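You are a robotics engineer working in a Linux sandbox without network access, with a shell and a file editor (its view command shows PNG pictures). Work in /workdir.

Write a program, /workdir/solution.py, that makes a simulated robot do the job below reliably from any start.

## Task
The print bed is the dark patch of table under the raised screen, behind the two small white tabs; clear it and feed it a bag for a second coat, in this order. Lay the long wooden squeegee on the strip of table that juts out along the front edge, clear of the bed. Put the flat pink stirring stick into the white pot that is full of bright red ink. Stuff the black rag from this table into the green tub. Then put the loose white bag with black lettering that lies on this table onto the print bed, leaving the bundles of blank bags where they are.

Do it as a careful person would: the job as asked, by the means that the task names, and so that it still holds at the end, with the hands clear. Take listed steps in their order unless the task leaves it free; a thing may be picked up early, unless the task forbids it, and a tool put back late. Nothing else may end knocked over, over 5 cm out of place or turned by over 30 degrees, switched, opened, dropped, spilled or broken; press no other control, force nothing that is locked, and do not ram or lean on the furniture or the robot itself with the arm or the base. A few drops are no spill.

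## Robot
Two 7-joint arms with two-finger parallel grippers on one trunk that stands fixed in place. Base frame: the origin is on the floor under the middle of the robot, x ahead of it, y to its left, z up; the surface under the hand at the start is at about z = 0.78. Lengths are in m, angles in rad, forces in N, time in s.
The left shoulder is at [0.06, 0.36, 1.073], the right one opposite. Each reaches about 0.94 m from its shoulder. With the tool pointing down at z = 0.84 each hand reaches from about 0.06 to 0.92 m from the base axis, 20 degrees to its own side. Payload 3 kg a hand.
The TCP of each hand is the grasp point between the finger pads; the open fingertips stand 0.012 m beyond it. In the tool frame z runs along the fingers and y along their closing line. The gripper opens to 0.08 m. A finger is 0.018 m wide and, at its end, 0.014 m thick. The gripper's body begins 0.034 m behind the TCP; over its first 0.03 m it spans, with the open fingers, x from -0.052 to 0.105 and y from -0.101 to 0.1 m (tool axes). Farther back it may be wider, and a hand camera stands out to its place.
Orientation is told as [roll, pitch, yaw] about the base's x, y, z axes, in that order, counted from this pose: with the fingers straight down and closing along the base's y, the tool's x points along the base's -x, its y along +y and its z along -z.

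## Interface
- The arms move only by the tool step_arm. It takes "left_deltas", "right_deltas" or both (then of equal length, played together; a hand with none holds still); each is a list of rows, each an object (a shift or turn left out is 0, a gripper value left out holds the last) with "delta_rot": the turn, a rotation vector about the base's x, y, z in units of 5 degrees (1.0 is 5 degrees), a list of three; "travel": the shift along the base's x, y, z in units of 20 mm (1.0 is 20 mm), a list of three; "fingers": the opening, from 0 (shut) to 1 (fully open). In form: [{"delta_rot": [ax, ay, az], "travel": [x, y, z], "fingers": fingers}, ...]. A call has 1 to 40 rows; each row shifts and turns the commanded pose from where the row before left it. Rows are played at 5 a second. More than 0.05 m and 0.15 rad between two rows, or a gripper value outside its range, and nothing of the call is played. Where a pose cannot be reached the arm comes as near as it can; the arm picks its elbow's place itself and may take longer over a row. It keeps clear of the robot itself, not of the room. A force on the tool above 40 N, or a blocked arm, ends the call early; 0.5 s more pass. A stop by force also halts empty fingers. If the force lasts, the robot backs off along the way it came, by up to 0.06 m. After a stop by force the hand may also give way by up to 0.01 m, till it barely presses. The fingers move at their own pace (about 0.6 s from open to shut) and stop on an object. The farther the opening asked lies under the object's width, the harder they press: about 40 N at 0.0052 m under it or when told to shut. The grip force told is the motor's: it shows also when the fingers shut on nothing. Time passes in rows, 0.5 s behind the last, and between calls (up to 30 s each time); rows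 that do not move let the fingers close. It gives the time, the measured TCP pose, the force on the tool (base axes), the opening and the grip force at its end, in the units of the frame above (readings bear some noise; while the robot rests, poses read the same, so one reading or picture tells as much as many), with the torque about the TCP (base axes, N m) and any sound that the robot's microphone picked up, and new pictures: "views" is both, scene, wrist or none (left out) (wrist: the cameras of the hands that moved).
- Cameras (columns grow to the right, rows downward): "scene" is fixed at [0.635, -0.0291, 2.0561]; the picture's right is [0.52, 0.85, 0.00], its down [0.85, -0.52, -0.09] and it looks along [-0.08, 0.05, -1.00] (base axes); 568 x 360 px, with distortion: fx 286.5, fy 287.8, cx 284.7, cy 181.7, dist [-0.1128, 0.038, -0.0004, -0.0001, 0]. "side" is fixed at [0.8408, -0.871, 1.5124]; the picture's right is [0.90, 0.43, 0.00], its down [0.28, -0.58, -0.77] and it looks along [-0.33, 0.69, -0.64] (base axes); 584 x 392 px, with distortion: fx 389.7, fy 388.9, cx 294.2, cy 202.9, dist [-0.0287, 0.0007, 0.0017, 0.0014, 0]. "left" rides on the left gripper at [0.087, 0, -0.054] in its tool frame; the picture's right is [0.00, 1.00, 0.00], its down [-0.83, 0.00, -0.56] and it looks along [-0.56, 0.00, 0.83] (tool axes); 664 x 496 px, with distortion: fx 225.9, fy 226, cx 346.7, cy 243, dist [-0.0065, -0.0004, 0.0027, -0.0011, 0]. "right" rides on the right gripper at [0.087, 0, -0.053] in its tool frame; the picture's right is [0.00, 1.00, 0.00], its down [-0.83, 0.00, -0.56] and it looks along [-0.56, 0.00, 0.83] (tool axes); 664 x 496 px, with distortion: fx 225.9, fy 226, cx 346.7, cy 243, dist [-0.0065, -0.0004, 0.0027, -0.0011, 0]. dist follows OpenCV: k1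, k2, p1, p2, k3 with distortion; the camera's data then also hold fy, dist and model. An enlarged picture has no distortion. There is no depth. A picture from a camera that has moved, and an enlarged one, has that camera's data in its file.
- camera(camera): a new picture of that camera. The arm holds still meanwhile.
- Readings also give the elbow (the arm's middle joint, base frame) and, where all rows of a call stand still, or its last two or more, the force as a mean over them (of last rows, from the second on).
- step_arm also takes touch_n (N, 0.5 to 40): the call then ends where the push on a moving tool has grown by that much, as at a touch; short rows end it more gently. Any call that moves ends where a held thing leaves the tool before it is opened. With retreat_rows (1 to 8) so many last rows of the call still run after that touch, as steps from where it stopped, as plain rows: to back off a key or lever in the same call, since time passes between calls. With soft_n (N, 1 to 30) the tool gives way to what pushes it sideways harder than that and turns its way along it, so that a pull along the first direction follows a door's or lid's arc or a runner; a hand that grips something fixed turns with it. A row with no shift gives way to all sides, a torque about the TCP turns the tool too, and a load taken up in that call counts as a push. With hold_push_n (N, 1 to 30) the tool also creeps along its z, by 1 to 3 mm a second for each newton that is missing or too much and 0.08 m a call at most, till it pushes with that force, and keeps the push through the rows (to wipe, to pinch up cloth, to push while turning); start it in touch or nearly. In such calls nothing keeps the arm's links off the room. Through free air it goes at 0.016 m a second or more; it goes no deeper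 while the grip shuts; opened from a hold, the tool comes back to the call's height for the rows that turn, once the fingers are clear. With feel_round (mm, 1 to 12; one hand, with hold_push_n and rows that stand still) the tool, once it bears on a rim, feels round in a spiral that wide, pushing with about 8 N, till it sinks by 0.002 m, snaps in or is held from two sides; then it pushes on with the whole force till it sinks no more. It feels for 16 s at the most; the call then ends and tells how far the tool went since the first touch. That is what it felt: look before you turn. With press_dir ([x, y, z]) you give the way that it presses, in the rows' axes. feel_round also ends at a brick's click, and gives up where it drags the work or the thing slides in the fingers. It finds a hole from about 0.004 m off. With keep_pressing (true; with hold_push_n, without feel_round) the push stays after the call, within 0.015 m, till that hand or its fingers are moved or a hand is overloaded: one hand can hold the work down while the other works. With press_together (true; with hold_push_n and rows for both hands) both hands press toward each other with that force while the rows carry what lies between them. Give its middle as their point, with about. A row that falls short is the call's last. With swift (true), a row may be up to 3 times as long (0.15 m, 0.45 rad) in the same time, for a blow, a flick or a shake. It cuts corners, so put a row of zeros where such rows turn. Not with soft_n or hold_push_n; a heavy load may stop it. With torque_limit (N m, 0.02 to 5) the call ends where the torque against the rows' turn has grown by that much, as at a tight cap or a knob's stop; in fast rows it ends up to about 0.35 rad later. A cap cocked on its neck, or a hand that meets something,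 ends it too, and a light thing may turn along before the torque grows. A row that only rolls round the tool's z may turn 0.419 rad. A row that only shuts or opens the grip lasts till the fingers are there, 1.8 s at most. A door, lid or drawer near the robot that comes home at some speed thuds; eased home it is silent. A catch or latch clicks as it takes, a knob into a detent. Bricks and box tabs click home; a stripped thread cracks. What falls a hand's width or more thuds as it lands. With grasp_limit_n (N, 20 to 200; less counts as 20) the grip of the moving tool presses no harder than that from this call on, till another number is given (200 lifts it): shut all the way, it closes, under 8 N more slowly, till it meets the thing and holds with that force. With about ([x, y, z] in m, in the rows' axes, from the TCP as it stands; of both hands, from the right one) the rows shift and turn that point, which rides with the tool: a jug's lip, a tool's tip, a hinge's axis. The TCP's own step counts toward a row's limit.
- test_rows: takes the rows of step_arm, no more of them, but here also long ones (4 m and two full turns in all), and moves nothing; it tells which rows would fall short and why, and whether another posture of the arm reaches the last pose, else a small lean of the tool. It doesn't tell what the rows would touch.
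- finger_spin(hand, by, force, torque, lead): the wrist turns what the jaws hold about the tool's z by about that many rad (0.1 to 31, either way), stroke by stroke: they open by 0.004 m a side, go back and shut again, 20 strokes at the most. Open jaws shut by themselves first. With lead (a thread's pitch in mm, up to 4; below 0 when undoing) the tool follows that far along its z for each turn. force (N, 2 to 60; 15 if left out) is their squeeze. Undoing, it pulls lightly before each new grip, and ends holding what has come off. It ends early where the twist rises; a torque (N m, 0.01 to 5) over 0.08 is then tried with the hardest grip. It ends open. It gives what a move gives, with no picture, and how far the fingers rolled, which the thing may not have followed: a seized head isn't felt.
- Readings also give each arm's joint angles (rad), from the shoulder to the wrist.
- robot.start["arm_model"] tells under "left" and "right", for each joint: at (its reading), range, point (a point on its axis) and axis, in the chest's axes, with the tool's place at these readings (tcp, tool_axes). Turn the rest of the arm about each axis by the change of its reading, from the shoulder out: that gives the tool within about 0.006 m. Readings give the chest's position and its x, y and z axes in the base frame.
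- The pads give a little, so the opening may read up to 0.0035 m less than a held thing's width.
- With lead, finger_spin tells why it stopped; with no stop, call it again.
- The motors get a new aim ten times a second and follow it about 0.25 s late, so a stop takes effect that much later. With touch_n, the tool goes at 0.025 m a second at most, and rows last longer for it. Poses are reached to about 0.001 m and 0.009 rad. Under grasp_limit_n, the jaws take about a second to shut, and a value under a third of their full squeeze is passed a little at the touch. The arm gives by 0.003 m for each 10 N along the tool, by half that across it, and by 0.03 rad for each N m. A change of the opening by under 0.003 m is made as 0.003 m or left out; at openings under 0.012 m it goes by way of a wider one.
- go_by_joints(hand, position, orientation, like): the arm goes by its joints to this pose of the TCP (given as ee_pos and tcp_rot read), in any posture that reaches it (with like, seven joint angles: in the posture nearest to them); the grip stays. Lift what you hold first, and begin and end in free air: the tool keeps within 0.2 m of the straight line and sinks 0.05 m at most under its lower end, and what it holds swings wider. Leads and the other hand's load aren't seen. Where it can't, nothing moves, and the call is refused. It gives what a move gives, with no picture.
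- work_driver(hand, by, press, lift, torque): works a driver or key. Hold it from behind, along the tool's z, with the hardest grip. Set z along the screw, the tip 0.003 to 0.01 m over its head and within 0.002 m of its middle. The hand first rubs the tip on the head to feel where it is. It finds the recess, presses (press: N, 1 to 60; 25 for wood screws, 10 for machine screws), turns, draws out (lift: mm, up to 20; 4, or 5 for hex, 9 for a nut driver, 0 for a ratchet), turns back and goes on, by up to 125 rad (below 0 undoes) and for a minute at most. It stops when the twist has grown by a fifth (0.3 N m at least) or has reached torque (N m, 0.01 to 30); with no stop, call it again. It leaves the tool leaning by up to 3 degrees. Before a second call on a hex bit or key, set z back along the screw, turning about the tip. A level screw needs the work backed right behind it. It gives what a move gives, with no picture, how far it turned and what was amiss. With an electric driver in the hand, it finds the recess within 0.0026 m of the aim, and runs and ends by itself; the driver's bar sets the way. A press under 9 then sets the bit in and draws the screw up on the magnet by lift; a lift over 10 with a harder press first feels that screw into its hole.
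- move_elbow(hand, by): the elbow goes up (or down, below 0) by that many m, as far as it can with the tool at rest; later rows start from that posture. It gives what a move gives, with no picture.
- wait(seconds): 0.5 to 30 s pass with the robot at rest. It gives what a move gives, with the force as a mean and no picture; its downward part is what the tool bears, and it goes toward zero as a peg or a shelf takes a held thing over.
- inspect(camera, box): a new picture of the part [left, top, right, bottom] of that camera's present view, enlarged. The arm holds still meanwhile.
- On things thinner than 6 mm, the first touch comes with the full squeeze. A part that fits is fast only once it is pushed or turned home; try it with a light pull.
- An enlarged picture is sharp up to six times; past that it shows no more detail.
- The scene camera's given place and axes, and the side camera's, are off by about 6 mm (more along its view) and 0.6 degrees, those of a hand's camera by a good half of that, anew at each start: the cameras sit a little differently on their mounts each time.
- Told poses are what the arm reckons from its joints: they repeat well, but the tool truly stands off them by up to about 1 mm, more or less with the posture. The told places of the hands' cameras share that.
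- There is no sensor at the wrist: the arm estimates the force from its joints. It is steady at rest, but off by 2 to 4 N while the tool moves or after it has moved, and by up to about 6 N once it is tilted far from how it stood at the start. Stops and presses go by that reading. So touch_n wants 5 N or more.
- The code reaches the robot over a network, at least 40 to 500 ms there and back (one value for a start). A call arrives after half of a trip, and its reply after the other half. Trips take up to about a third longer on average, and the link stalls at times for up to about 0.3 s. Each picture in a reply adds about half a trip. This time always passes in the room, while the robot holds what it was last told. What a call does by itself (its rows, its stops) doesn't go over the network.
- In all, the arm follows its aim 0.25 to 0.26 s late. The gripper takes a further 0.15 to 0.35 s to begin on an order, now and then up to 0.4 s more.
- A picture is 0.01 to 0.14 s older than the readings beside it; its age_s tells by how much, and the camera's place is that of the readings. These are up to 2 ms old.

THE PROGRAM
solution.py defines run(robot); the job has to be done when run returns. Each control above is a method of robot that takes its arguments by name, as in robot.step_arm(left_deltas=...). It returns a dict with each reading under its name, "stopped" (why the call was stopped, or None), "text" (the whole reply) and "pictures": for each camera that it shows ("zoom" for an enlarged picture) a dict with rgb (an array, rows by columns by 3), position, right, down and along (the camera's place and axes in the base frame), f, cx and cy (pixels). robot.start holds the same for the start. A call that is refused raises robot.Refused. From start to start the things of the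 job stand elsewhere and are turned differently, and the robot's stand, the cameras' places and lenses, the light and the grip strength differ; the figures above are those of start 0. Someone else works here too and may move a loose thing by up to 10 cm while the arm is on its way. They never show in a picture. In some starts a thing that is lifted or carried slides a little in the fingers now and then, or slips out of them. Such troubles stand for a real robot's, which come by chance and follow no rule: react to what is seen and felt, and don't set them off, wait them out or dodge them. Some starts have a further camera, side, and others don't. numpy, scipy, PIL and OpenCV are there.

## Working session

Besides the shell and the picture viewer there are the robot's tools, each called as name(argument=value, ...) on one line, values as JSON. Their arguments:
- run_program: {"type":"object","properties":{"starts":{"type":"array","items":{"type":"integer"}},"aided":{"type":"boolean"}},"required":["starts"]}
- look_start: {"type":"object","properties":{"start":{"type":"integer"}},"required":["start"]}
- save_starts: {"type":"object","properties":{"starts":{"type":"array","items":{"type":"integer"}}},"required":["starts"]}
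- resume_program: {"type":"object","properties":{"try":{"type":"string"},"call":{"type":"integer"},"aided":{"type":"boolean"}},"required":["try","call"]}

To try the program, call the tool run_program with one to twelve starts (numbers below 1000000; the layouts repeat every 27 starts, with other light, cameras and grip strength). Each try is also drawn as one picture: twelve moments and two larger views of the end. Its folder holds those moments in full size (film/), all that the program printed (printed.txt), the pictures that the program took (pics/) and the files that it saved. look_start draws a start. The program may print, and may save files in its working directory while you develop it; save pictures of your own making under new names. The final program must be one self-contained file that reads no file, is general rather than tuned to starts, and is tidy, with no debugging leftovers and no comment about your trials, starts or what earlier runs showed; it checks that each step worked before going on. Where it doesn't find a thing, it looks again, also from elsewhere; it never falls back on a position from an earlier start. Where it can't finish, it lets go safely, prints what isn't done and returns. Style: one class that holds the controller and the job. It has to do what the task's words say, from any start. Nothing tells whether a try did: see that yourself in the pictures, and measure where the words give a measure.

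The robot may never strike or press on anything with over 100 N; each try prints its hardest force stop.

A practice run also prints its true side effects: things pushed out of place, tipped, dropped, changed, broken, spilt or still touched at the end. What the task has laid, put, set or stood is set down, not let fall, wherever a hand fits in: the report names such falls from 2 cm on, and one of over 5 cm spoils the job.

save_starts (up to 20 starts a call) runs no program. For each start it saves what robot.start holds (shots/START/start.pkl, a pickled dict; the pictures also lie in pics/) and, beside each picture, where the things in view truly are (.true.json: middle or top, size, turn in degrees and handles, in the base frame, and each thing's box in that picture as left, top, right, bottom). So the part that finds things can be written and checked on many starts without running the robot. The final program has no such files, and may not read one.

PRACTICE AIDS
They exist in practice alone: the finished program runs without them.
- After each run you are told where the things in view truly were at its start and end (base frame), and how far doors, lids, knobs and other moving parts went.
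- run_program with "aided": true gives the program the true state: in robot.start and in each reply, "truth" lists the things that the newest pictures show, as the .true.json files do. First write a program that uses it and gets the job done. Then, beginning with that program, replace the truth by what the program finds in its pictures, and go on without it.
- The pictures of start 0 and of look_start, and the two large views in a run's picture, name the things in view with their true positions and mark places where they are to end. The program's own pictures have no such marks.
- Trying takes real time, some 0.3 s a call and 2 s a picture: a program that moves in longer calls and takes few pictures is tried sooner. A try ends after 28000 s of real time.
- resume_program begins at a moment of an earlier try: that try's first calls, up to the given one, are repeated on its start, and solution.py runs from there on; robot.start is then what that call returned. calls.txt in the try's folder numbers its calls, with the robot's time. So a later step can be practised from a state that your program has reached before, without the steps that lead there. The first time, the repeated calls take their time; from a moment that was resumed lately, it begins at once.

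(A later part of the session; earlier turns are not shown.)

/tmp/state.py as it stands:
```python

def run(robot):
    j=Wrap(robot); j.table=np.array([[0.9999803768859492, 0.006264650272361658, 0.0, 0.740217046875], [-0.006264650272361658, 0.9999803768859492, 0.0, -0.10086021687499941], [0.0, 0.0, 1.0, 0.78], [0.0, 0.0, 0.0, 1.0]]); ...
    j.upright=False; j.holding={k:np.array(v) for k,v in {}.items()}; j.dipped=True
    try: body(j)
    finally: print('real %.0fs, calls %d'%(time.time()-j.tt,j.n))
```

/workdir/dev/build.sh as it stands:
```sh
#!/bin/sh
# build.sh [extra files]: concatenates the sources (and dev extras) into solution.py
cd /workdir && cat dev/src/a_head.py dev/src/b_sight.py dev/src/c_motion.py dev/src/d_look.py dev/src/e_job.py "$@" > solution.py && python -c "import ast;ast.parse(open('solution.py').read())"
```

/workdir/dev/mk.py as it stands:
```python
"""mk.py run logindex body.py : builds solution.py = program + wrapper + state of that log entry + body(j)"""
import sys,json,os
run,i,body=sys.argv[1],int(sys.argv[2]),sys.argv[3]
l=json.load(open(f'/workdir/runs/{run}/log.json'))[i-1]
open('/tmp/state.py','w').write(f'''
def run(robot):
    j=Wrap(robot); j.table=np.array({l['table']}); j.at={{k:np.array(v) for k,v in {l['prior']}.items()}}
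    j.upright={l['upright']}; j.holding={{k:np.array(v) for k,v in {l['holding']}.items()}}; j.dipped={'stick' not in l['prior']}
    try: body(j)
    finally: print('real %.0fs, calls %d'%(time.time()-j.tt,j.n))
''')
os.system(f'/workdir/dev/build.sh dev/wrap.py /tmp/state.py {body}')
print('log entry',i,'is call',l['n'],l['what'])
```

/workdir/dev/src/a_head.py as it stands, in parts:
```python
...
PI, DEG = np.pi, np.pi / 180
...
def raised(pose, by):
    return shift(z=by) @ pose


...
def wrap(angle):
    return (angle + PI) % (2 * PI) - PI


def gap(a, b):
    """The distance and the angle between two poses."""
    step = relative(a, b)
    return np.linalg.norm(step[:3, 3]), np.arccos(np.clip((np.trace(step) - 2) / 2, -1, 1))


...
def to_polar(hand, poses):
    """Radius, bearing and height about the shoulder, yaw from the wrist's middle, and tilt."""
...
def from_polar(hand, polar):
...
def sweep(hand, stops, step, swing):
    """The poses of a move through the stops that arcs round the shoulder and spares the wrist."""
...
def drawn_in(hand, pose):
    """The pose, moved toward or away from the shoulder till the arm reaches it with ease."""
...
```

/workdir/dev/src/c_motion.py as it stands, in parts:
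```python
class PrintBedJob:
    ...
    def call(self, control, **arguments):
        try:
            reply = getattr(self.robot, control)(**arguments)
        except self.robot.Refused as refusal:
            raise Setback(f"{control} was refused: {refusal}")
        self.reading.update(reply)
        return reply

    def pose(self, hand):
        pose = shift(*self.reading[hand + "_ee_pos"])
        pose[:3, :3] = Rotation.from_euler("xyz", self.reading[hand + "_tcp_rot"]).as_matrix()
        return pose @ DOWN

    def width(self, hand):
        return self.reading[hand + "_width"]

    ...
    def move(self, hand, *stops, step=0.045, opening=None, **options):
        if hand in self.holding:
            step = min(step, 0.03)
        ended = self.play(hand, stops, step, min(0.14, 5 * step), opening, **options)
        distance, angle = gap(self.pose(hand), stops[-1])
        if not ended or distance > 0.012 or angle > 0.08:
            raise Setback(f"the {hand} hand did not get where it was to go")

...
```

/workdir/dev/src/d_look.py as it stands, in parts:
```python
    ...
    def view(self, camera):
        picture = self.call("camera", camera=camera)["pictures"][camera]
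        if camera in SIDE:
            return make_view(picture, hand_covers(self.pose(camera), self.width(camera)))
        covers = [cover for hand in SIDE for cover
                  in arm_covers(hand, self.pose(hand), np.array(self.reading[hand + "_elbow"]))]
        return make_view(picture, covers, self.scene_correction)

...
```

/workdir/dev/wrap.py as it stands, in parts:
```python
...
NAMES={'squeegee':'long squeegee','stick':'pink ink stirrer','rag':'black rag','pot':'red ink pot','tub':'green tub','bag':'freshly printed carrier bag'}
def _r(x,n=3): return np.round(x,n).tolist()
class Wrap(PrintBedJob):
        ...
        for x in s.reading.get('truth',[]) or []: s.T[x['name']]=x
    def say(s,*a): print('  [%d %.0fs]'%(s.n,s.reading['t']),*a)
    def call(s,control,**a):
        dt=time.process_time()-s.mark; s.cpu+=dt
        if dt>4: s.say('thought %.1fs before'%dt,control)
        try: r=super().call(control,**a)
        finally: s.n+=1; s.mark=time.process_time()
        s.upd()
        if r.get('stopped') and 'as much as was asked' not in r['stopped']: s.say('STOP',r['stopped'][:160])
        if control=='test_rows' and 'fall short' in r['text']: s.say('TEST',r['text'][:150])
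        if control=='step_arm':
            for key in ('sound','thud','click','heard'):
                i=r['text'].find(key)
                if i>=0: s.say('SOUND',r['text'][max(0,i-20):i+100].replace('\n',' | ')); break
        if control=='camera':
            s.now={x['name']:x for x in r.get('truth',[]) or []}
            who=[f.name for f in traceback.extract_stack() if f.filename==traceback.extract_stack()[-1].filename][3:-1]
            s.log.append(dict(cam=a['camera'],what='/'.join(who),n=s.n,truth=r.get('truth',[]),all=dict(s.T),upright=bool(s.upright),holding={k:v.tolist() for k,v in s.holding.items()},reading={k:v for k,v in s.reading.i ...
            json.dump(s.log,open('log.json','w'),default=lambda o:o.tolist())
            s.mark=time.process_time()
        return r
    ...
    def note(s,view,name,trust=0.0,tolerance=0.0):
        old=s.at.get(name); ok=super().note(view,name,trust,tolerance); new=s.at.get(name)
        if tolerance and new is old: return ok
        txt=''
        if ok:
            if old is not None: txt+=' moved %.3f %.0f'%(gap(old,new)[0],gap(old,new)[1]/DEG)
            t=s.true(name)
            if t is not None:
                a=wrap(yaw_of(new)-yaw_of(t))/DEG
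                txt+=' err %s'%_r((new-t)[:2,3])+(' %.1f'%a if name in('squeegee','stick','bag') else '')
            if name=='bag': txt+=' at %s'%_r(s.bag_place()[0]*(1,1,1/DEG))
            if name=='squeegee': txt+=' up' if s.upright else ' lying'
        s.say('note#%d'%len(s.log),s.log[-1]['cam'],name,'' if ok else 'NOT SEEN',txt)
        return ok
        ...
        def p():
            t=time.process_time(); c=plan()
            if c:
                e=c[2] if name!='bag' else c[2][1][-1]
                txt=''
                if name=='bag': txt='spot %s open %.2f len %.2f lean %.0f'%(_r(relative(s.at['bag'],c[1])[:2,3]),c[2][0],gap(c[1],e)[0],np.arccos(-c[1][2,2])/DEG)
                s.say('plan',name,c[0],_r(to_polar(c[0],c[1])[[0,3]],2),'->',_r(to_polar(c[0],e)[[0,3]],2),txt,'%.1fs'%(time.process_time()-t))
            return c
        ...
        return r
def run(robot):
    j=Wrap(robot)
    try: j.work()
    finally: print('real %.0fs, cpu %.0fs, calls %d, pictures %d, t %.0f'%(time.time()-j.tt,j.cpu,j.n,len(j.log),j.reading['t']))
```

```bash
cd /workdir && python - <<'EOF'
s=open('dev/wrap.py').read()
s=s.replace("""    def say(s,*a): print('  [%d %.0fs]'%(s.n,s.reading['t']),*a)
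""","""    def say(s,*a):
        line='  [%d %.0fs %ds] '%(s.n,s.reading['t'],time.time()-s.tt)+' '.join(map(str,a))
        open('trace.txt','a').write(line+'\\n')
        if any(k in line for k in ('STOP','FAILED','NOT SEEN','SOUND','BIG','thought','REFUSED')): print(line[:260])
""")
s=s.replace("""            if old is not None: txt+=' moved %.3f %.0f'%(gap(old,new)[0],gap(old,new)[1]/DEG)
""","""            if old is not None: txt+=' moved %.3f %.0f'%(gap(old,new)[0],gap(old,new)[1]/DEG)+(' BIG' if gap(old,new)[0]>0.03 else '')
""")
s=s.replace("""        finally: s.n+=1; s.mark=time.process_time()
""","""        except Setback as e: s.say('REFUSED',e); raise
        finally: s.n+=1; s.mark=time.process_time()
        if control=='go_by_joints': s.say('joints',a['hand'],r[a['hand']+'_joint angles'])
""")
s=s.replace("""def run(robot):
    j=Wrap(robot)
""","""_print=print
def print(*a):
    if a[0]!='Done:': _print(*a)
    if not str(a[0]).startswith('  ['): open('trace.txt','a').write(' '.join(map(str,a))+'\\n')
def run(robot):
    j=Wrap(robot)
""")
open('dev/wrap.py','w').write(s)
EOF
dev/build.sh dev/wrap.py
```

```text
(no output)
```

run_program(starts=[31,32,33,35,36,40], aided=true)

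```text
start 31: the program ran to its end; ended at 251 s after 123 calls; force stops 0; side effects: none; picture: runs/022_start31/film.png
truly, at the start (base frame, m): long squeegee middle [0.605, 0.013, 0.821], turned 14.0 degrees; table front strip top [0.375, -0.595, 0.78], turned -90.0 degrees; pink ink stirrer middle [0.883, 0.027, 0.783], turned 28.0 degrees; red ink pot middle [0.288, 0.072, 0.828], turned -9.0 degrees; black rag middle [0.759, -0.332, 0.789], its own corners [[0.69, -0.384, 0.78], [0.823, -0.389, 0.78], [0.83, -0.268, 0.78], [0.678, -0.268, 0.784]], 72% lying open; green tub middle [0.481, -0.44, 0.835], turned -106.0 degrees; freshly printed carrier bag middle [0.763, 0.413, 0.812], its own corners [[0.792, 0.755, 0.819], [0.441, 0.33, 0.78], [0.731, 0.08, 0.78], [1.083, 0.495, 0.782]], 100% lying open; print bed top [0.792, -0.143, 0.78], turned -90.0 degrees; lid middle [0.777, -0.566, 1.008], turned 4.0 degrees
truly, at the end (base frame, m): long squeegee middle [0.367, -0.139, 0.79], turned 89.0 degrees; table front strip top [0.375, -0.595, 0.78], turned -90.0 degrees; pink ink stirrer middle [0.271, 0.06, 0.854], turned 29.0 degrees; red ink pot middle [0.288, 0.068, 0.828], turned -17.0 degrees; black rag middle [0.484, -0.445, 0.816], its own corners [[0.451, -0.474, 0.785], [0.465, -0.493, 0.784], [0.525, -0.449, 0.784], [0.514, -0.403, 0.784]], 22% lying open; green tub middle [0.481, -0.44, 0.835], turned -106.0 degrees; freshly printed carrier bag middle [0.801, -0.133, 0.78], its own corners [[0.597, 0.144, 0.78], [0.606, -0.416, 0.78], [1.005, -0.41, 0.78], [0.996, 0.15, 0.78]], 100% lying open; print bed top [0.792, -0.143, 0.78], turned -90.0 degrees
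truly, parts that move: left wing screw turns from 0 (shut) to 180 (open) degrees: -0 at the start, -0 to -0 on the way, -0 at the end; printing screen turns from 0 (shut) to 100 (open) degrees: 100 at the start, 100 to 100 on the way, 100 at the end; middle wing screw turns from 0 (shut) to 180 (open) degrees: -0 at the start, -0 to -0 on the way, -0 at the end; right wing screw turns from 0 (shut) to 180 (open) degrees: -0 at the start, -0 to -0 on the way, -0 at the end
  [9 17s 30s] thought 5.2s before step_arm
real 680s, cpu 23s, calls 123, pictures 25, t 251

start 32: the program ran to its end; ended at 235 s after 113 calls; force stops 0; side effects: none; picture: runs/022_start32/film.png
truly, at the start (base frame, m): long squeegee middle [0.609, -0.08, 0.821], turned 10.0 degrees; table front strip top [0.375, -0.595, 0.78], turned -90.0 degrees; pink ink stirrer middle [0.883, -0.09, 0.783], turned -149.0 degrees; red ink pot middle [0.469, 0.07, 0.828], turned -56.0 degrees; black rag middle [0.759, -0.332, 0.789], its own corners [[0.691, -0.384, 0.78], [0.823, -0.389, 0.78], [0.83, -0.267, 0.78], [0.678, -0.268, 0.784]], 72% lying open; green tub middle [0.399, -0.518, 0.835], turned 80.0 degrees; freshly printed carrier bag middle [0.763, 0.413, 0.812], its own corners [[0.792, 0.755, 0.819], [0.441, 0.33, 0.78], [0.731, 0.08, 0.78], [1.083, 0.495, 0.782]], 100% lying open; print bed top [0.792, -0.143, 0.78], turned -90.0 degrees; lid middle [0.777, -0.566, 1.008], turned 4.0 degrees; large thinner bottle middle [0.777, -0.566, 0.896], turned 4.0 degrees; green ink pot middle [0.675, -0.6, 0.828], turned -50.0 degrees
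truly, at the end (base frame, m): long squeegee middle [0.369, -0.185, 0.79], turned 88.0 degrees; table front strip top [0.375, -0.595, 0.78], turned -90.0 degrees; pink ink stirrer middle [0.454, 0.061, 0.854], turned -150.0 degrees; red ink pot middle [0.469, 0.07, 0.828], turned -56.0 degrees; black rag middle [0.394, -0.52, 0.815], its own corners [[0.419, -0.569, 0.784], [0.405, -0.489, 0.8], [0.341, -0.528, 0.82], [0.351, -0.54, 0.784]], 28% lying open; green tub middle [0.399, -0.518, 0.835], turned 80.0 degrees; freshly printed carrier bag middle [0.795, -0.148, 0.78], its own corners [[0.591, 0.13, 0.78], [0.599, -0.43, 0.78], [0.998, -0.425, 0.78], [0.991, 0.135, 0.78]], 100% lying open; print bed top [0.792, -0.143, 0.78], turned -90.0 degrees
truly, parts that move: printing screen turns from 0 (shut) to 100 (open) degrees: 100 at the start, 100 to 100 on the way, 100 at the end; middle wing screw turns from 0 (shut) to 180 (open) degrees: -0 at the start, -0 to -0 on the way, -0 at the end; left wing screw turns from 0 (shut) to 180 (open) degrees: -0 at the start, -0 to -0 on the way, -0 at the end; right wing screw turns from 0 (shut) to 180 (open) degrees: -0 at the start, -0 to -0 on the way, -0 at the end
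  [7 13s 26s] thought 5.2s before step_arm
real 614s, cpu 23s, calls 113, pictures 24, t 235

start 33: the program ran to its end; ended at 225 s after 115 calls; force stops 0; side effects: none; picture: runs/022_start33/film.png
truly, at the start (base frame, m): long squeegee middle [0.654, -0.152, 0.822], turned -34.0 degrees; table front strip top [0.325, -0.645, 0.78], turned -90.0 degrees; pink ink stirrer middle [0.897, -0.256, 0.783], turned -177.0 degrees; red ink pot middle [0.373, -0.065, 0.828], turned -48.0 degrees; black rag middle [0.709, -0.382, 0.789], its own corners [[0.641, -0.434, 0.78], [0.773, -0.439, 0.78], [0.78, -0.317, 0.78], [0.628, -0.318, 0.784]], 72% lying open; green tub middle [0.34, -0.297, 0.835], turned 66.0 degrees; freshly printed carrier bag middle [0.713, 0.363, 0.812], its own corners [[0.742, 0.705, 0.819], [0.391, 0.28, 0.78], [0.681, 0.03, 0.78], [1.033, 0.445, 0.782]], 100% lying open; print bed top [0.742, -0.193, 0.78], turned -90.0 degrees; lid middle [0.727, -0.616, 1.008], turned 4.0 degrees; large thinner bottle middle [0.727, -0.616, 0.896], turned 4.0 degrees; green ink pot middle [0.625, -0.65, 0.828], turned -50.0 degrees
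truly, at the end (base frame, m): long squeegee middle [0.321, -0.551, 0.79], turned -91.0 degrees; table front strip top [0.325, -0.645, 0.78], turned -90.0 degrees; pink ink stirrer middle [0.359, -0.076, 0.854], turned -148.0 degrees; red ink pot middle [0.373, -0.065, 0.828], turned -48.0 degrees; black rag middle [0.333, -0.307, 0.812], its own corners [[0.307, -0.31, 0.788], [0.357, -0.35, 0.79], [0.36, -0.283, 0.785], [0.332, -0.266, 0.788]], 23% lying open; green tub middle [0.34, -0.297, 0.835], turned 66.0 degrees; freshly printed carrier bag middle [0.756, -0.188, 0.78], its own corners [[0.555, 0.091, 0.78], [0.559, -0.469, 0.78], [0.957, -0.467, 0.78], [0.955, 0.093, 0.78]], 100% lying open; print bed top [0.742, -0.193, 0.78], turned -90.0 degrees
truly, parts that move: printing screen turns from 0 (shut) to 100 (open) degrees: 100 at the start, 100 to 100 on the way, 100 at the end
  [7 13s 29s] thought 7.4s before test_rows
real 597s, cpu 25s, calls 115, pictures 24, t 225

start 35: the program ran to its end; ended at 272 s after 125 calls; force stops 0; side effects: none; picture: runs/022_start35/film.png
truly, at the start (base frame, m): long squeegee middle [0.677, -0.073, 0.821], turned -94.0 degrees; table front strip top [0.375, -0.595, 0.78], turned -90.0 degrees; pink ink stirrer middle [0.769, -0.089, 0.783], turned 101.0 degrees; red ink pot middle [0.354, -0.073, 0.828], turned -33.0 degrees; black rag middle [0.759, -0.332, 0.789], its own corners [[0.691, -0.384, 0.78], [0.823, -0.389, 0.78], [0.83, -0.267, 0.78], [0.678, -0.268, 0.784]], 72% lying open; green tub middle [0.322, -0.618, 0.835], turned -150.0 degrees; freshly printed carrier bag middle [0.763, 0.413, 0.812], its own corners [[0.792, 0.755, 0.819], [0.441, 0.33, 0.78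], [0.731, 0.08, 0.78], [1.083, 0.495, 0.782]], 100% lying open; print bed top [0.792, -0.143, 0.78], turned -90.0 degrees; lid middle [0.777, -0.566, 1.008], turned 4.0 degrees; large thinner bottle middle [0.777, -0.566, 0.896], turned 4.0 degrees; green ink pot middle [0.675, -0.6, 0.828], turned -50.0 degrees
truly, at the end (base frame, m): long squeegee middle [0.362, -0.325, 0.79], turned -89.0 degrees; table front strip top [0.375, -0.595, 0.78], turned -90.0 degrees; pink ink stirrer middle [0.342, -0.06, 0.854], turned 135.0 degrees; red ink pot middle [0.354, -0.073, 0.828], turned -33.0 degrees; black rag middle [0.317, -0.626, 0.813], its own corners [[0.281, -0.578, 0.799], [0.267, -0.618, 0.784], [0.307, -0.652, 0.784], [0.369, -0.634, 0.788]], 24% lying open; green tub middle [0.322, -0.618, 0.835], turned -150.0 degrees; freshly printed carrier bag middle [0.786, -0.165, 0.78], its own corners [[0.598, 0.123, 0.78], [0.575, -0.436, 0.78], [0.973, -0.454, 0.78], [0.998, 0.106, 0.78]], 100% lying open; print bed top [0.792, -0.143, 0.78], turned -90.0 degrees
truly, parts that move: middle wing screw turns from 0 (shut) to 180 (open) degrees: -0 at the start, -0 to -0 on the way, -0 at the end; printing screen turns from 0 (shut) to 100 (open) degrees: 100 at the start, 100 to 100 on the way, 100 at the end
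  [7 14s 23s] thought 6.0s before test_rows
real 749s, cpu 29s, calls 125, pictures 26, t 272

start 36: the program ran to its end; ended at 276 s after 144 calls; force stops 0; side effects: none; picture: runs/022_start36/film.png
truly, at the start (base frame, m): long squeegee middle [0.602, -0.151, 0.821], turned -166.0 degrees; table front strip top [0.325, -0.545, 0.78], turned -90.0 degrees; pink ink stirrer middle [0.871, -0.109, 0.783], turned 40.0 degrees; red ink pot middle [0.411, 0.003, 0.828], turned 15.0 degrees; black rag middle [0.709, -0.282, 0.789], its own corners [[0.64, -0.334, 0.78], [0.773, -0.339, 0.78], [0.78, -0.218, 0.78], [0.628, -0.218, 0.784]], 72% lying open; green tub middle [0.298, -0.28, 0.835], turned 40.0 degrees; freshly printed carrier bag middle [0.713, 0.463, 0.812], its own corners [[0.742, 0.805, 0.819], [0.391, 0.38, 0.78], [0.681, 0.13, 0.78], [1.033, 0.545, 0.782]], 100% lying open; print bed top [0.742, -0.093, 0.78], turned -90.0 degrees; lid middle [0.727, -0.516, 1.008], turned 4.0 degrees; large thinner bottle middle [0.727, -0.516, 0.896], turned 4.0 degrees; green ink pot middle [0.625, -0.55, 0.828], turned -50.0 degrees; red tool tin middle [0.85, -0.503, 0.865], turned -85.0 degrees
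truly, at the end (base frame, m): long squeegee middle [0.279, -0.568, 0.79], turned -90.0 degrees; table front strip top [0.325, -0.545, 0.78], turned -90.0 degrees; pink ink stirrer middle [0.395, -0.006, 0.854], turned 28.0 degrees; red ink pot middle [0.411, 0.003, 0.828], turned 15.0 degrees; black rag middle [0.303, -0.268, 0.804], its own corners [[0.251, -0.247, 0.797], [0.317, -0.312, 0.794], [0.299, -0.32, 0.785], [0.309, -0.259, 0.788]], 26% lying open; green tub middle [0.298, -0.28, 0.835], turned 40.0 degrees; freshly printed carrier bag middle [0.742, -0.081, 0.78], its own corners [[0.544, 0.199, 0.78], [0.541, -0.36, 0.78], [0.941, -0.362, 0.78], [0.944, 0.198, 0.78]], 100% lying open; print bed top [0.742, -0.093, 0.78], turned -90.0 degrees
truly, parts that move: printing screen turns from 0 (shut) to 100 (open) degrees: 100 at the start, 100 to 100 on the way, 100 at the end
  [7 13s 29s] thought 7.1s before test_rows
  [43 78s 105s] STOP stopped in row 4 (right hand): the held thing left the tool; the commanded pose is now the measured one
  [43 78s 105s] MOVE FAILED right 0.396 0.987 goal [0.526, 0.836, -0.027, 2.048, -0.33, 0.577] span 0.608 q [-0.178, 0.801, 0.616, 1.627, -0.51, 0.583, -3.192] t: 78.3 | left_ee_pos: [0.2699, 0.5993, 1.2406] | left_tcp_rot: [-0.002, 0.002, -0.45] | left_force:
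putting the stick into the red ink: what the right hand held has slipped out of it
  [131 242s 530s] note#25 right bag   moved 0.031 4 BIG err [-0.0, -0.004] -0.0 at [-0.024, 0.413, 87.688]
real 666s, cpu 26s, calls 144, pictures 28, t 276

start 40: the program ran to its end; ended at 313 s after 135 calls; force stops 0; side effects: none; picture: runs/022_start40/film.png
truly, at the start (base frame, m): long squeegee middle [0.825, 0.03, 0.821], turned 14.0 degrees; table front strip top [0.375, -0.595, 0.78], turned -90.0 degrees; pink ink stirrer middle [0.88, -0.206, 0.783], turned -156.0 degrees; red ink pot middle [0.324, -0.045, 0.828], turned 96.0 degrees; black rag middle [0.759, -0.332, 0.789], its own corners [[0.691, -0.384, 0.78], [0.823, -0.389, 0.78], [0.83, -0.267, 0.78], [0.678, -0.268, 0.784]], 72% lying open; green tub middle [0.484, -0.281, 0.835], turned 131.0 degrees; freshly printed carrier bag middle [0.763, 0.413, 0.812], its own corners [[0.792, 0.755, 0.819], [0.441, 0.33, 0.78], [0.731, 0.08, 0.78], [1.083, 0.495, 0.782]], 100% lying open; print bed top [0.792, -0.143, 0.78], turned -90.0 degrees; lid middle [0.777, -0.566, 1.008], turned 4.0 degrees
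truly, at the end (base frame, m): long squeegee middle [0.399, -0.714, 0.79], turned -89.0 degrees; table front strip top [0.375, -0.595, 0.78], turned -90.0 degrees; pink ink stirrer middle [0.309, -0.053, 0.854], turned -151.0 degrees; red ink pot middle [0.324, -0.045, 0.828], turned 96.0 degrees; black rag middle [0.495, -0.29, 0.806], its own corners [[0.47, -0.329, 0.793], [0.49, -0.335, 0.784], [0.526, -0.264, 0.784], [0.508, -0.242, 0.789]], 23% lying open; green tub middle [0.484, -0.281, 0.835], turned 131.0 degrees; freshly printed carrier bag middle [0.801, -0.145, 0.78], its own corners [[0.598, 0.132, 0.78], [0.606, -0.428, 0.78], [1.005, -0.423, 0.78], [0.998, 0.137, 0.78]], 100% lying open; print bed top [0.792, -0.143, 0.78], turned -90.0 degrees
truly, parts that move: printing screen turns from 0 (shut) to 100 (open) degrees: 100 at the start, 100 to 100 on the way, 100 at the end
  [9 20s 28s] thought 6.4s before step_arm
  [27 56s 69s] STOP stopped in row 3 (left hand): the held thing left the tool; the commanded pose is now the measured one
  [27 56s 69s] MOVE FAILED left 0.001 0.003 goal [0.832, -0.409, -0.191, -1.692, 0.106, -0.407] span 0.684 q [0.415, 1.011, 0.047, 1.086, -0.447, 0.764, -2.171] t: 56.0 | left_ee_pos: [0.8232, 0.0299, 0.8813] | left_tcp_rot: [-0.002, 0.419, -2.887] | left_forc
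laying the squeegee on the front strip: what the left hand held has slipped out of it
  [32 71s 87s] thought 5.7s before test_rows
  [48 114s 143s] STOP stopped in row 22 (right hand): the held thing left the tool; the commanded pose is now the measured one
  [48 114s 143s] SOUND , 0.0, 1.0]] | heard: thud | stopped in row 22 (right hand): the held thing left the tool; the commanded pose is now the mea
  [48 114s 143s] MOVE FAILED right 0.095 0.004 goal [0.455, -0.822, -0.242, 1.604, -0.209, -0.052] span 0.335 q [-0.312, -0.093, -0.527, 2.653, -0.379, 0.4, -2.073] t: 114.0 | left_ee_pos: [0.2702, 0.6004, 1.2399] | left_tcp_rot: [-0.003, -0.002, -0.449] | lef
laying the squeegee on the front strip: what the right hand held has slipped out of it
real 736s, cpu 32s, calls 135, pictures 26, t 312
```

```bash
cd /workdir; cut -c1-210 runs/022_start40/trace.txt | head -48; echo; cut -c1-170 runs/022_start35/trace.txt | tail -18
```

```text
  [6 14s 14s] joints right [-0.803, -0.745, -0.031, 2.306, -0.021, 1.578, -1.279]
  [8 20s 19s] joints right [0.232, 0.23, 0.026, 1.189, 0.054, 1.96, 0.278]
  [9 20s 21s] note#4 right pot   err [-0.001, -0.004]
  [9 20s 21s] note#4 right tub   err [-0.0, -0.002]
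  [9 20s 24s] note#4 right squeegee   err [0.008, 0.003] -1.6 up
  [9 20s 24s] note#4 right stick   err [-0.002, -0.004] -177.2
  [9 20s 24s] note#4 right rag   err [-0.007, -0.001]
  [9 20s 26s] note#4 right bag   err [-0.003, -0.009] -0.4 at [-0.034, 0.555, 49.58]
  [9 20s 26s] table [0.794, -0.148, 0.103] ([0.792, -0.143], 0.0) corr [-0.002, 0.009, 0.001]
Done: finding the things
  [9 20s 28s] thought 6.4s before step_arm
  [11 33s 38s] joints right [-0.806, -0.742, -0.033, 2.311, -0.017, 1.571, -1.283]
  [12 35s 40s] joints left [-0.775, -0.744, -0.049, 2.306, -0.033, 1.578, -1.267]
  [13 35s 41s] TEST left hand would fall short: row 27, 28, 29, 30 (row 27: the arm would meet the other arm; short by 0.006 m and 0.017 rad; no clear posture reaches the
  [14 35s 43s] TEST left hand would fall short: row 26, 27, 28, 29 (row 26: the arm would meet the other arm; short by 0.012 m and 0.035 rad; no clear posture reaches the
  [15 35s 44s] TEST left hand would fall short: row 27, 28, 29 (row 27: the arm would meet the other arm; short by 0.047 m and 0.122 rad; no clear posture reaches the las
  [16 35s 45s] TEST left hand would fall short: row 29, 30, 31 (row 29: the arm would meet the other arm; short by 0.038 m and 0.105 rad; no clear posture reaches the las
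  [17 35s 47s] TEST left hand would fall short: row 30, 31 (row 30: the arm would meet the other arm; short by 0.027 m and 0.0 rad; no clear posture reaches the last pose
  [18 35s 47s] plan squeegee left [0.84, -1.74] -> [0.69, -2.89]  1.9s
  [21 43s 55s] note#5 left squeegee   moved 0.011 2 err [-0.003, 0.002] 0.0 up
  [23 46s 59s] note#6 left squeegee   moved 0.003 1 err [-0.002, -0.001] 0.6 up
  [25 53s 65s] feel short 0.0011 z 0.8471 F [-0.5, -1.2, -1.7]
  [26 55s 67s] take squeegee 0.024 0.8473
  [27 56s 69s] STOP stopped in row 3 (left hand): the held thing left the tool; the commanded pose is now the measured one
  [27 56s 69s] MOVE FAILED left 0.001 0.003 goal [0.832, -0.409, -0.191, -1.692, 0.106, -0.407] span 0.684 q [0.415, 1.011, 0.047, 1.086, -0.447, 0.764, -2.171] t: 56.0 | left_ee_pos: [0.8232, 0.0299, 0.8813] |
laying the squeegee on the front strip: what the left hand held has slipped out of it
  [31 71s 80s] joints right [0.218, 0.239, 0.065, 1.178, 0.052, 1.969, 0.291]
  [32 71s 84s] note#7 right squeegee   err [-0.003, -0.001] -179.0 lying
  [32 71s 87s] thought 5.7s before test_rows
  [33 71s 93s] plan squeegee right [0.82, 2.2] -> [0.46, 1.6]  3.5s
  [36 83s 100s] note#8 right squeegee   moved 0.005 1 err [0.002, 0.001] 179.9 lying
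  [38 88s 105s] joints right [0.403, 1.045, 0.044, 0.983, -0.009, 0.908, -2.969]
  [39 88s 107s] note#9 right squeegee   moved 0.006 0 err [-0.004, -0.002] 179.8 lying
  [41 90s 110s] note#10 right squeegee   moved 0.005 0 err [0.001, -0.001] 179.7 lying
  [44 99s 118s] feel short 0.0089 z 0.8019 F [1.1, -1.6, 1.2]
  [45 101s 122s] take squeegee 0.0613 0.8037
  [48 114s 143s] STOP stopped in row 22 (right hand): the held thing left the tool; the commanded pose is now the measured one
  [48 114s 143s] SOUND , 0.0, 1.0]] | heard: thud | stopped in row 22 (right hand): the held thing left the tool; the commanded pose is now the mea
  [48 114s 143s] MOVE FAILED right 0.095 0.004 goal [0.455, -0.822, -0.242, 1.604, -0.209, -0.052] span 0.335 q [-0.312, -0.093, -0.527, 2.653, -0.379, 0.4, -2.073] t: 114.0 | left_ee_pos: [0.2702, 0.6004, 1.23
laying the squeegee on the front strip: what the right hand held has slipped out of it
  [50 118s 148s] joints right [-0.798, -0.38, 0.016, 2.569, -0.148, 0.771, -2.255]
  [53 129s 161s] joints right [0.225, 0.23, 0.051, 1.189, 0.058, 1.955, 0.29]
  [54 129s 164s] note#11 right squeegee   err [0.002, -0.006] -179.4 lying
Done: laying the squeegee on the front strip
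  [55 129s 168s] plan stick right [0.78, 2.66] -> [0.37, 1.97]  0.3s
  [58 138s 178s] note#12 right stick   moved 0.005 2 err [0.001, 0.0] -179.4
  [60 141s 182s] note#13 right stick   moved 0.001 0 err [0.001, -0.001] -179.2
  [63 148s 189s] feel short 0.0073 z 0.7952 F [1.4, -0.9, -1.3]

  [82 166s 334s] note#17 right tub   moved 0.002 0 err [-0.005, 0.001]
  [82 166s 334s] rag in tub? True ([0.317, -0.626, 0.813], 0.86)
Done: stuffing the rag into the green tub
  [84 170s 339s] plan bag left [0.44, -1.96] -> [0.65, -0.8] spot [-0.233, 0.135] open 0.00 len 0.31 lean 0 1.0s
  [87 174s 346s] note#18 left bag   moved 0.009 1 err [0.001, -0.002] -0.8 at [-0.029, 0.564, 49.84]
  [92 188s 390s] feel short 0.0084 z 0.7934 F [0.2, 0.3, 0.1]
  [96 201s 486s] plan bag right [0.73, 0.12] -> [0.61, 0.74] spot [-0.188, 0.12] open 0.08 len 0.43 lean 0 0.9s
  [99 207s 495s] note#20 right bag   moved 0.007 3 err [-0.0, 0.006] -0.2 at [-0.023, 0.428, 87.222]
  [104 222s 550s] feel short 0.0085 z 0.7934 F [-1.6, -1.1, 2.1]
  [109 234s 630s] note#22 right bag   moved 0.016 2 err [0.01, 0.008] -0.3 at [0.018, 0.001, 88.598]
  [110 234s 634s] plan bag right [0.74, 0.69] -> [0.73, 0.71] spot [-0.163, 0.0] open 0.08 len 0.01 lean 0 0.9s
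  [113 238s 638s] note#23 right bag   moved 0.001 0 err [0.01, 0.008] -0.5 at [0.019, 0.002, 88.461]
  [118 253s 675s] feel short 0.0082 z 0.7932 F [-0.5, 0.5, 0.0]
  [120 261s 734s] move off right 0.006 0.001 span 0.642
  [123 265s 740s] note#25 right bag   moved 0.005 3 err [0.008, 0.01] -0.8 at [0.007, -0.004, 87.235]
Done: putting the bag onto the print bed
Done: checking that all has stayed in place
real 749s, cpu 29s, calls 125, pictures 26, t 272
```

View /workdir/runs/022_start40/film.png

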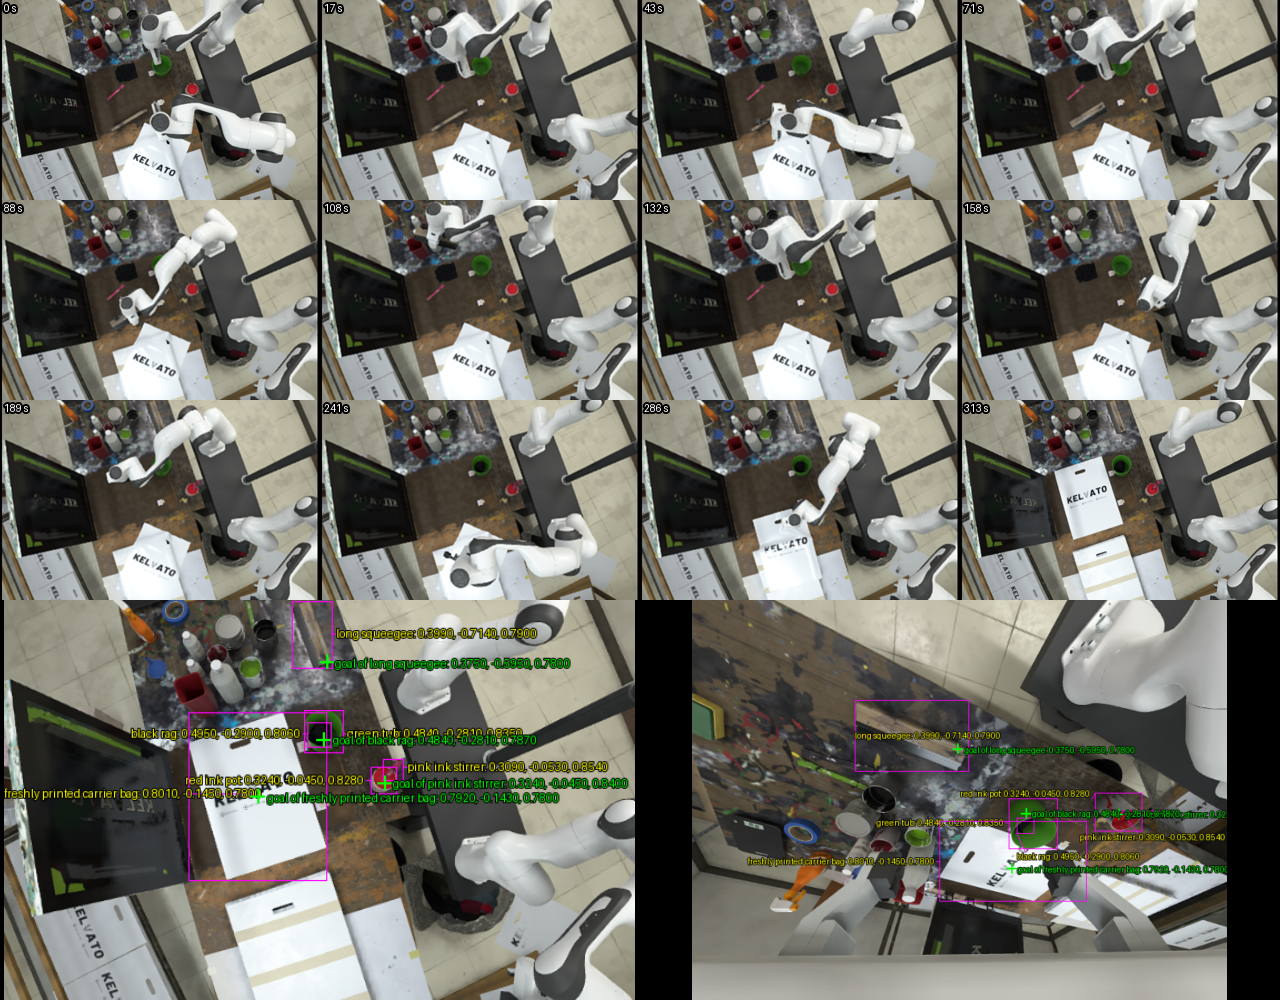

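```bash
cd /workdir/dev && sed -n 43,50p ../runs/022_start40/calls.txt | cut -c1-200; cat > x4.py <<'EOF'
def body(j):
    h='right'
    def show(tag):
        j.view(h); x=j.now.get(NAMES['squeegee'])
        rel=None if x is None else _r(np.linalg.inv(j.pose(h))@(*x['centre'],1),4)[:3]
        print(tag,'t',j.reading['t'],'w',j.width(h),'F',j.reading[h+'_gripper_force'],'z',_r(j.pose(h)[2,3]),rel,x and x['tilt'])
    j.at.pop('squeegee'); j.holding[h]=np.zeros((1,3))
    show('held')
    j.move(h,raised(j.pose(h),0.035),step=0.012); show('lifted')
    a=j.pose(h); g=from_polar(h,np.array([[0.455,-0.822,-0.242,1.604,-0.209,-0.052]]))[0]
    mid=from_polar(h,(to_polar(h,np.array([a,g])).mean(0))[None])[0]
    stops=[drawn_in(h,raised(p,1.1-p[2,3])) for p in (a,mid,g)]+[g]
    P=sweep(h,[a,*stops],0.03,0.14)
    for i in range(8,len(P)+7,8):
        j.move(h,P[min(i,len(P)-1)]); show(i)
    j.call('wait',seconds=15); show('waited')
EOF
python mk.py 022_start40 10 dev/x4.py
```

```text
43 96.8 s step_arm
44 98.6 s step_arm
45 100.9 s step_arm
46 102.3 s step_arm
47 108.5 s step_arm
48 114.0 s step_arm
49 116.2 s step_arm
50 118.0 s go_by_joints
log entry 10 is call 41 lay_squeegee/approach/approach/glance/view
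```

resume_program(try="022_start40", call=45, aided=true)

```text
start 40: the program crashed; ended at 121 s after 14 calls; force stops 0; side effects: none; picture: runs/023_start40/film.png
truly, at the start (base frame, m): long squeegee middle [0.825, 0.03, 0.821], turned 14.0 degrees; table front strip top [0.375, -0.595, 0.78], turned -90.0 degrees; pink ink stirrer middle [0.88, -0.206, 0.783], turned -156.0 degrees; red ink pot middle [0.324, -0.045, 0.828], turned 96.0 degrees; black rag middle [0.759, -0.332, 0.789], its own corners [[0.691, -0.384, 0.78], [0.823, -0.389, 0.78], [0.83, -0.267, 0.78], [0.678, -0.268, 0.784]], 72% lying open; green tub middle [0.484, -0.281, 0.835], turned 131.0 degrees; freshly printed carrier bag middle [0.763, 0.413, 0.812], its own corners [[0.792, 0.755, 0.819], [0.441, 0.33, 0.78], [0.731, 0.08, 0.78], [1.083, 0.495, 0.782]], 100% lying open; print bed top [0.792, -0.143, 0.78], turned -90.0 degrees; lid middle [0.777, -0.566, 1.008], turned 4.0 degrees
truly, at the end (base frame, m): long squeegee middle [0.398, -0.714, 0.79], turned -89.0 degrees; table front strip top [0.375, -0.595, 0.78], turned -90.0 degrees; pink ink stirrer middle [0.88, -0.206, 0.783], turned -156.0 degrees; red ink pot middle [0.324, -0.045, 0.828], turned 96.0 degrees; black rag middle [0.759, -0.332, 0.789], its own corners [[0.691, -0.384, 0.78], [0.823, -0.389, 0.78], [0.83, -0.267, 0.78], [0.678, -0.268, 0.784]], 72% lying open; green tub middle [0.484, -0.281, 0.835], turned 131.0 degrees; freshly printed carrier bag middle [0.763, 0.413, 0.812], its own corners [[0.792, 0.755, 0.819], [0.441, 0.33, 0.78], [0.731, 0.08, 0.78], [1.083, 0.495, 0.782]], 100% lying open; print bed top [0.792, -0.143, 0.78], turned -90.0 degrees; black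 ink pot middle [0.58, -0.745, 0.823], turned 30.0 degrees; black ink stirrer middle [0.56, -0.9, 0.783], turned -82.0 degrees; green ink pot middle [0.675, -0.6, 0.828], turned -50.0 degrees; green ink stirrer middle [0.615, -0.91, 0.783], turned -94.0 degrees; tin lid middle [0.714, -0.802, 0.862], turned -121.0 degrees; tin lid middle [0.713, -0.799, 0.84], turned 145.0 degrees; tin lid middle [0.716, -0.799, 0.851], turned -168.0 degrees; tin lid middle [0.713, -0.799, 0.818], turned 51.0 degrees
truly, parts that move: printing screen turns from 0 (shut) to 100 (open) degrees: 100 at the start, 100 to 100 on the way, 100 at the end
held t 100.9 w 0.0613 F 37.8 z 0.804 [0.0205, -0.0111, 0.019] 83
lifted t 102.9 w 0.061 F 37.8 z 0.835 [0.0208, -0.0117, 0.018] 82
8 t 106.0 w 0.061 F 37.8 z 1.071 [0.0208, -0.0121, 0.018] 82
16 t 108.8 w 0.061 F 37.8 z 1.101 [0.0217, -0.0111, 0.019] 82
24 t 111.8 w 0.061 F 38.4 z 1.1 [0.0214, -0.0115, 0.0192] 82
32 t 114.8 w 0.061 F 37.7 z 1.1 [0.0213, -0.012, 0.0185] 81
40 t 117.8 w 0.0597 F 31.9 z 1.1 [0.0205, -0.0108, 0.0226] 91
  [14 121s 36s] STOP stopped in row 7 (right hand): the held thing left the tool; the commanded pose is now the measured one
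  [14 121s 36s] SOUND .0001, 1.0]] | heard: thud | stopped in row 7 (right hand): the held thing left the tool; the commanded pose is now the meas
  [14 121s 36s] MOVE FAILED right 0.001 0.004 goal [0.455, -0.822, -0.152, 1.604, -0.209, -0.052] span 0.332 q [-0.295, -0.075, -0.546, 2.653, -0.367, 0.384, -2.082] t: 120.8 | left_ee_pos: [0.2708, 0.6002, 1.2399] | left_tcp_rot: [-0.004, 0.0, -0.448] | left_
real 37s, calls 14
Traceback (most recent call last):
  File "solution.py", line 1617, in run
    try: body(j)
         ~~~~^^^
  File "solution.py", line 1633, in body
    j.move(h,P[min(i,len(P)-1)]); show(i)
    ~~~~~~^^^^^^^^^^^^^^^^^^^^^^
  File "solution.py", line 1573, in move
    try: super().move(hand,*stops,**k)
         ~~~~~~~~~~~~^^^^^^^^^^^^^^^^^
  File "solution.py", line 611, in move
    ended = self.play(hand, stops, step, min(0.14, 5 * step), opening, **options)
  File "solution.py", line 603, in play
    self.lose(hand)
    ~~~~~~~~~^^^^^^
  File "solution.py", line 772, in lose
    raise Setback(f"what the {hand} hand held has slipped out of it")
<run_path>.Setback: what the right hand held has slipped out of it
```

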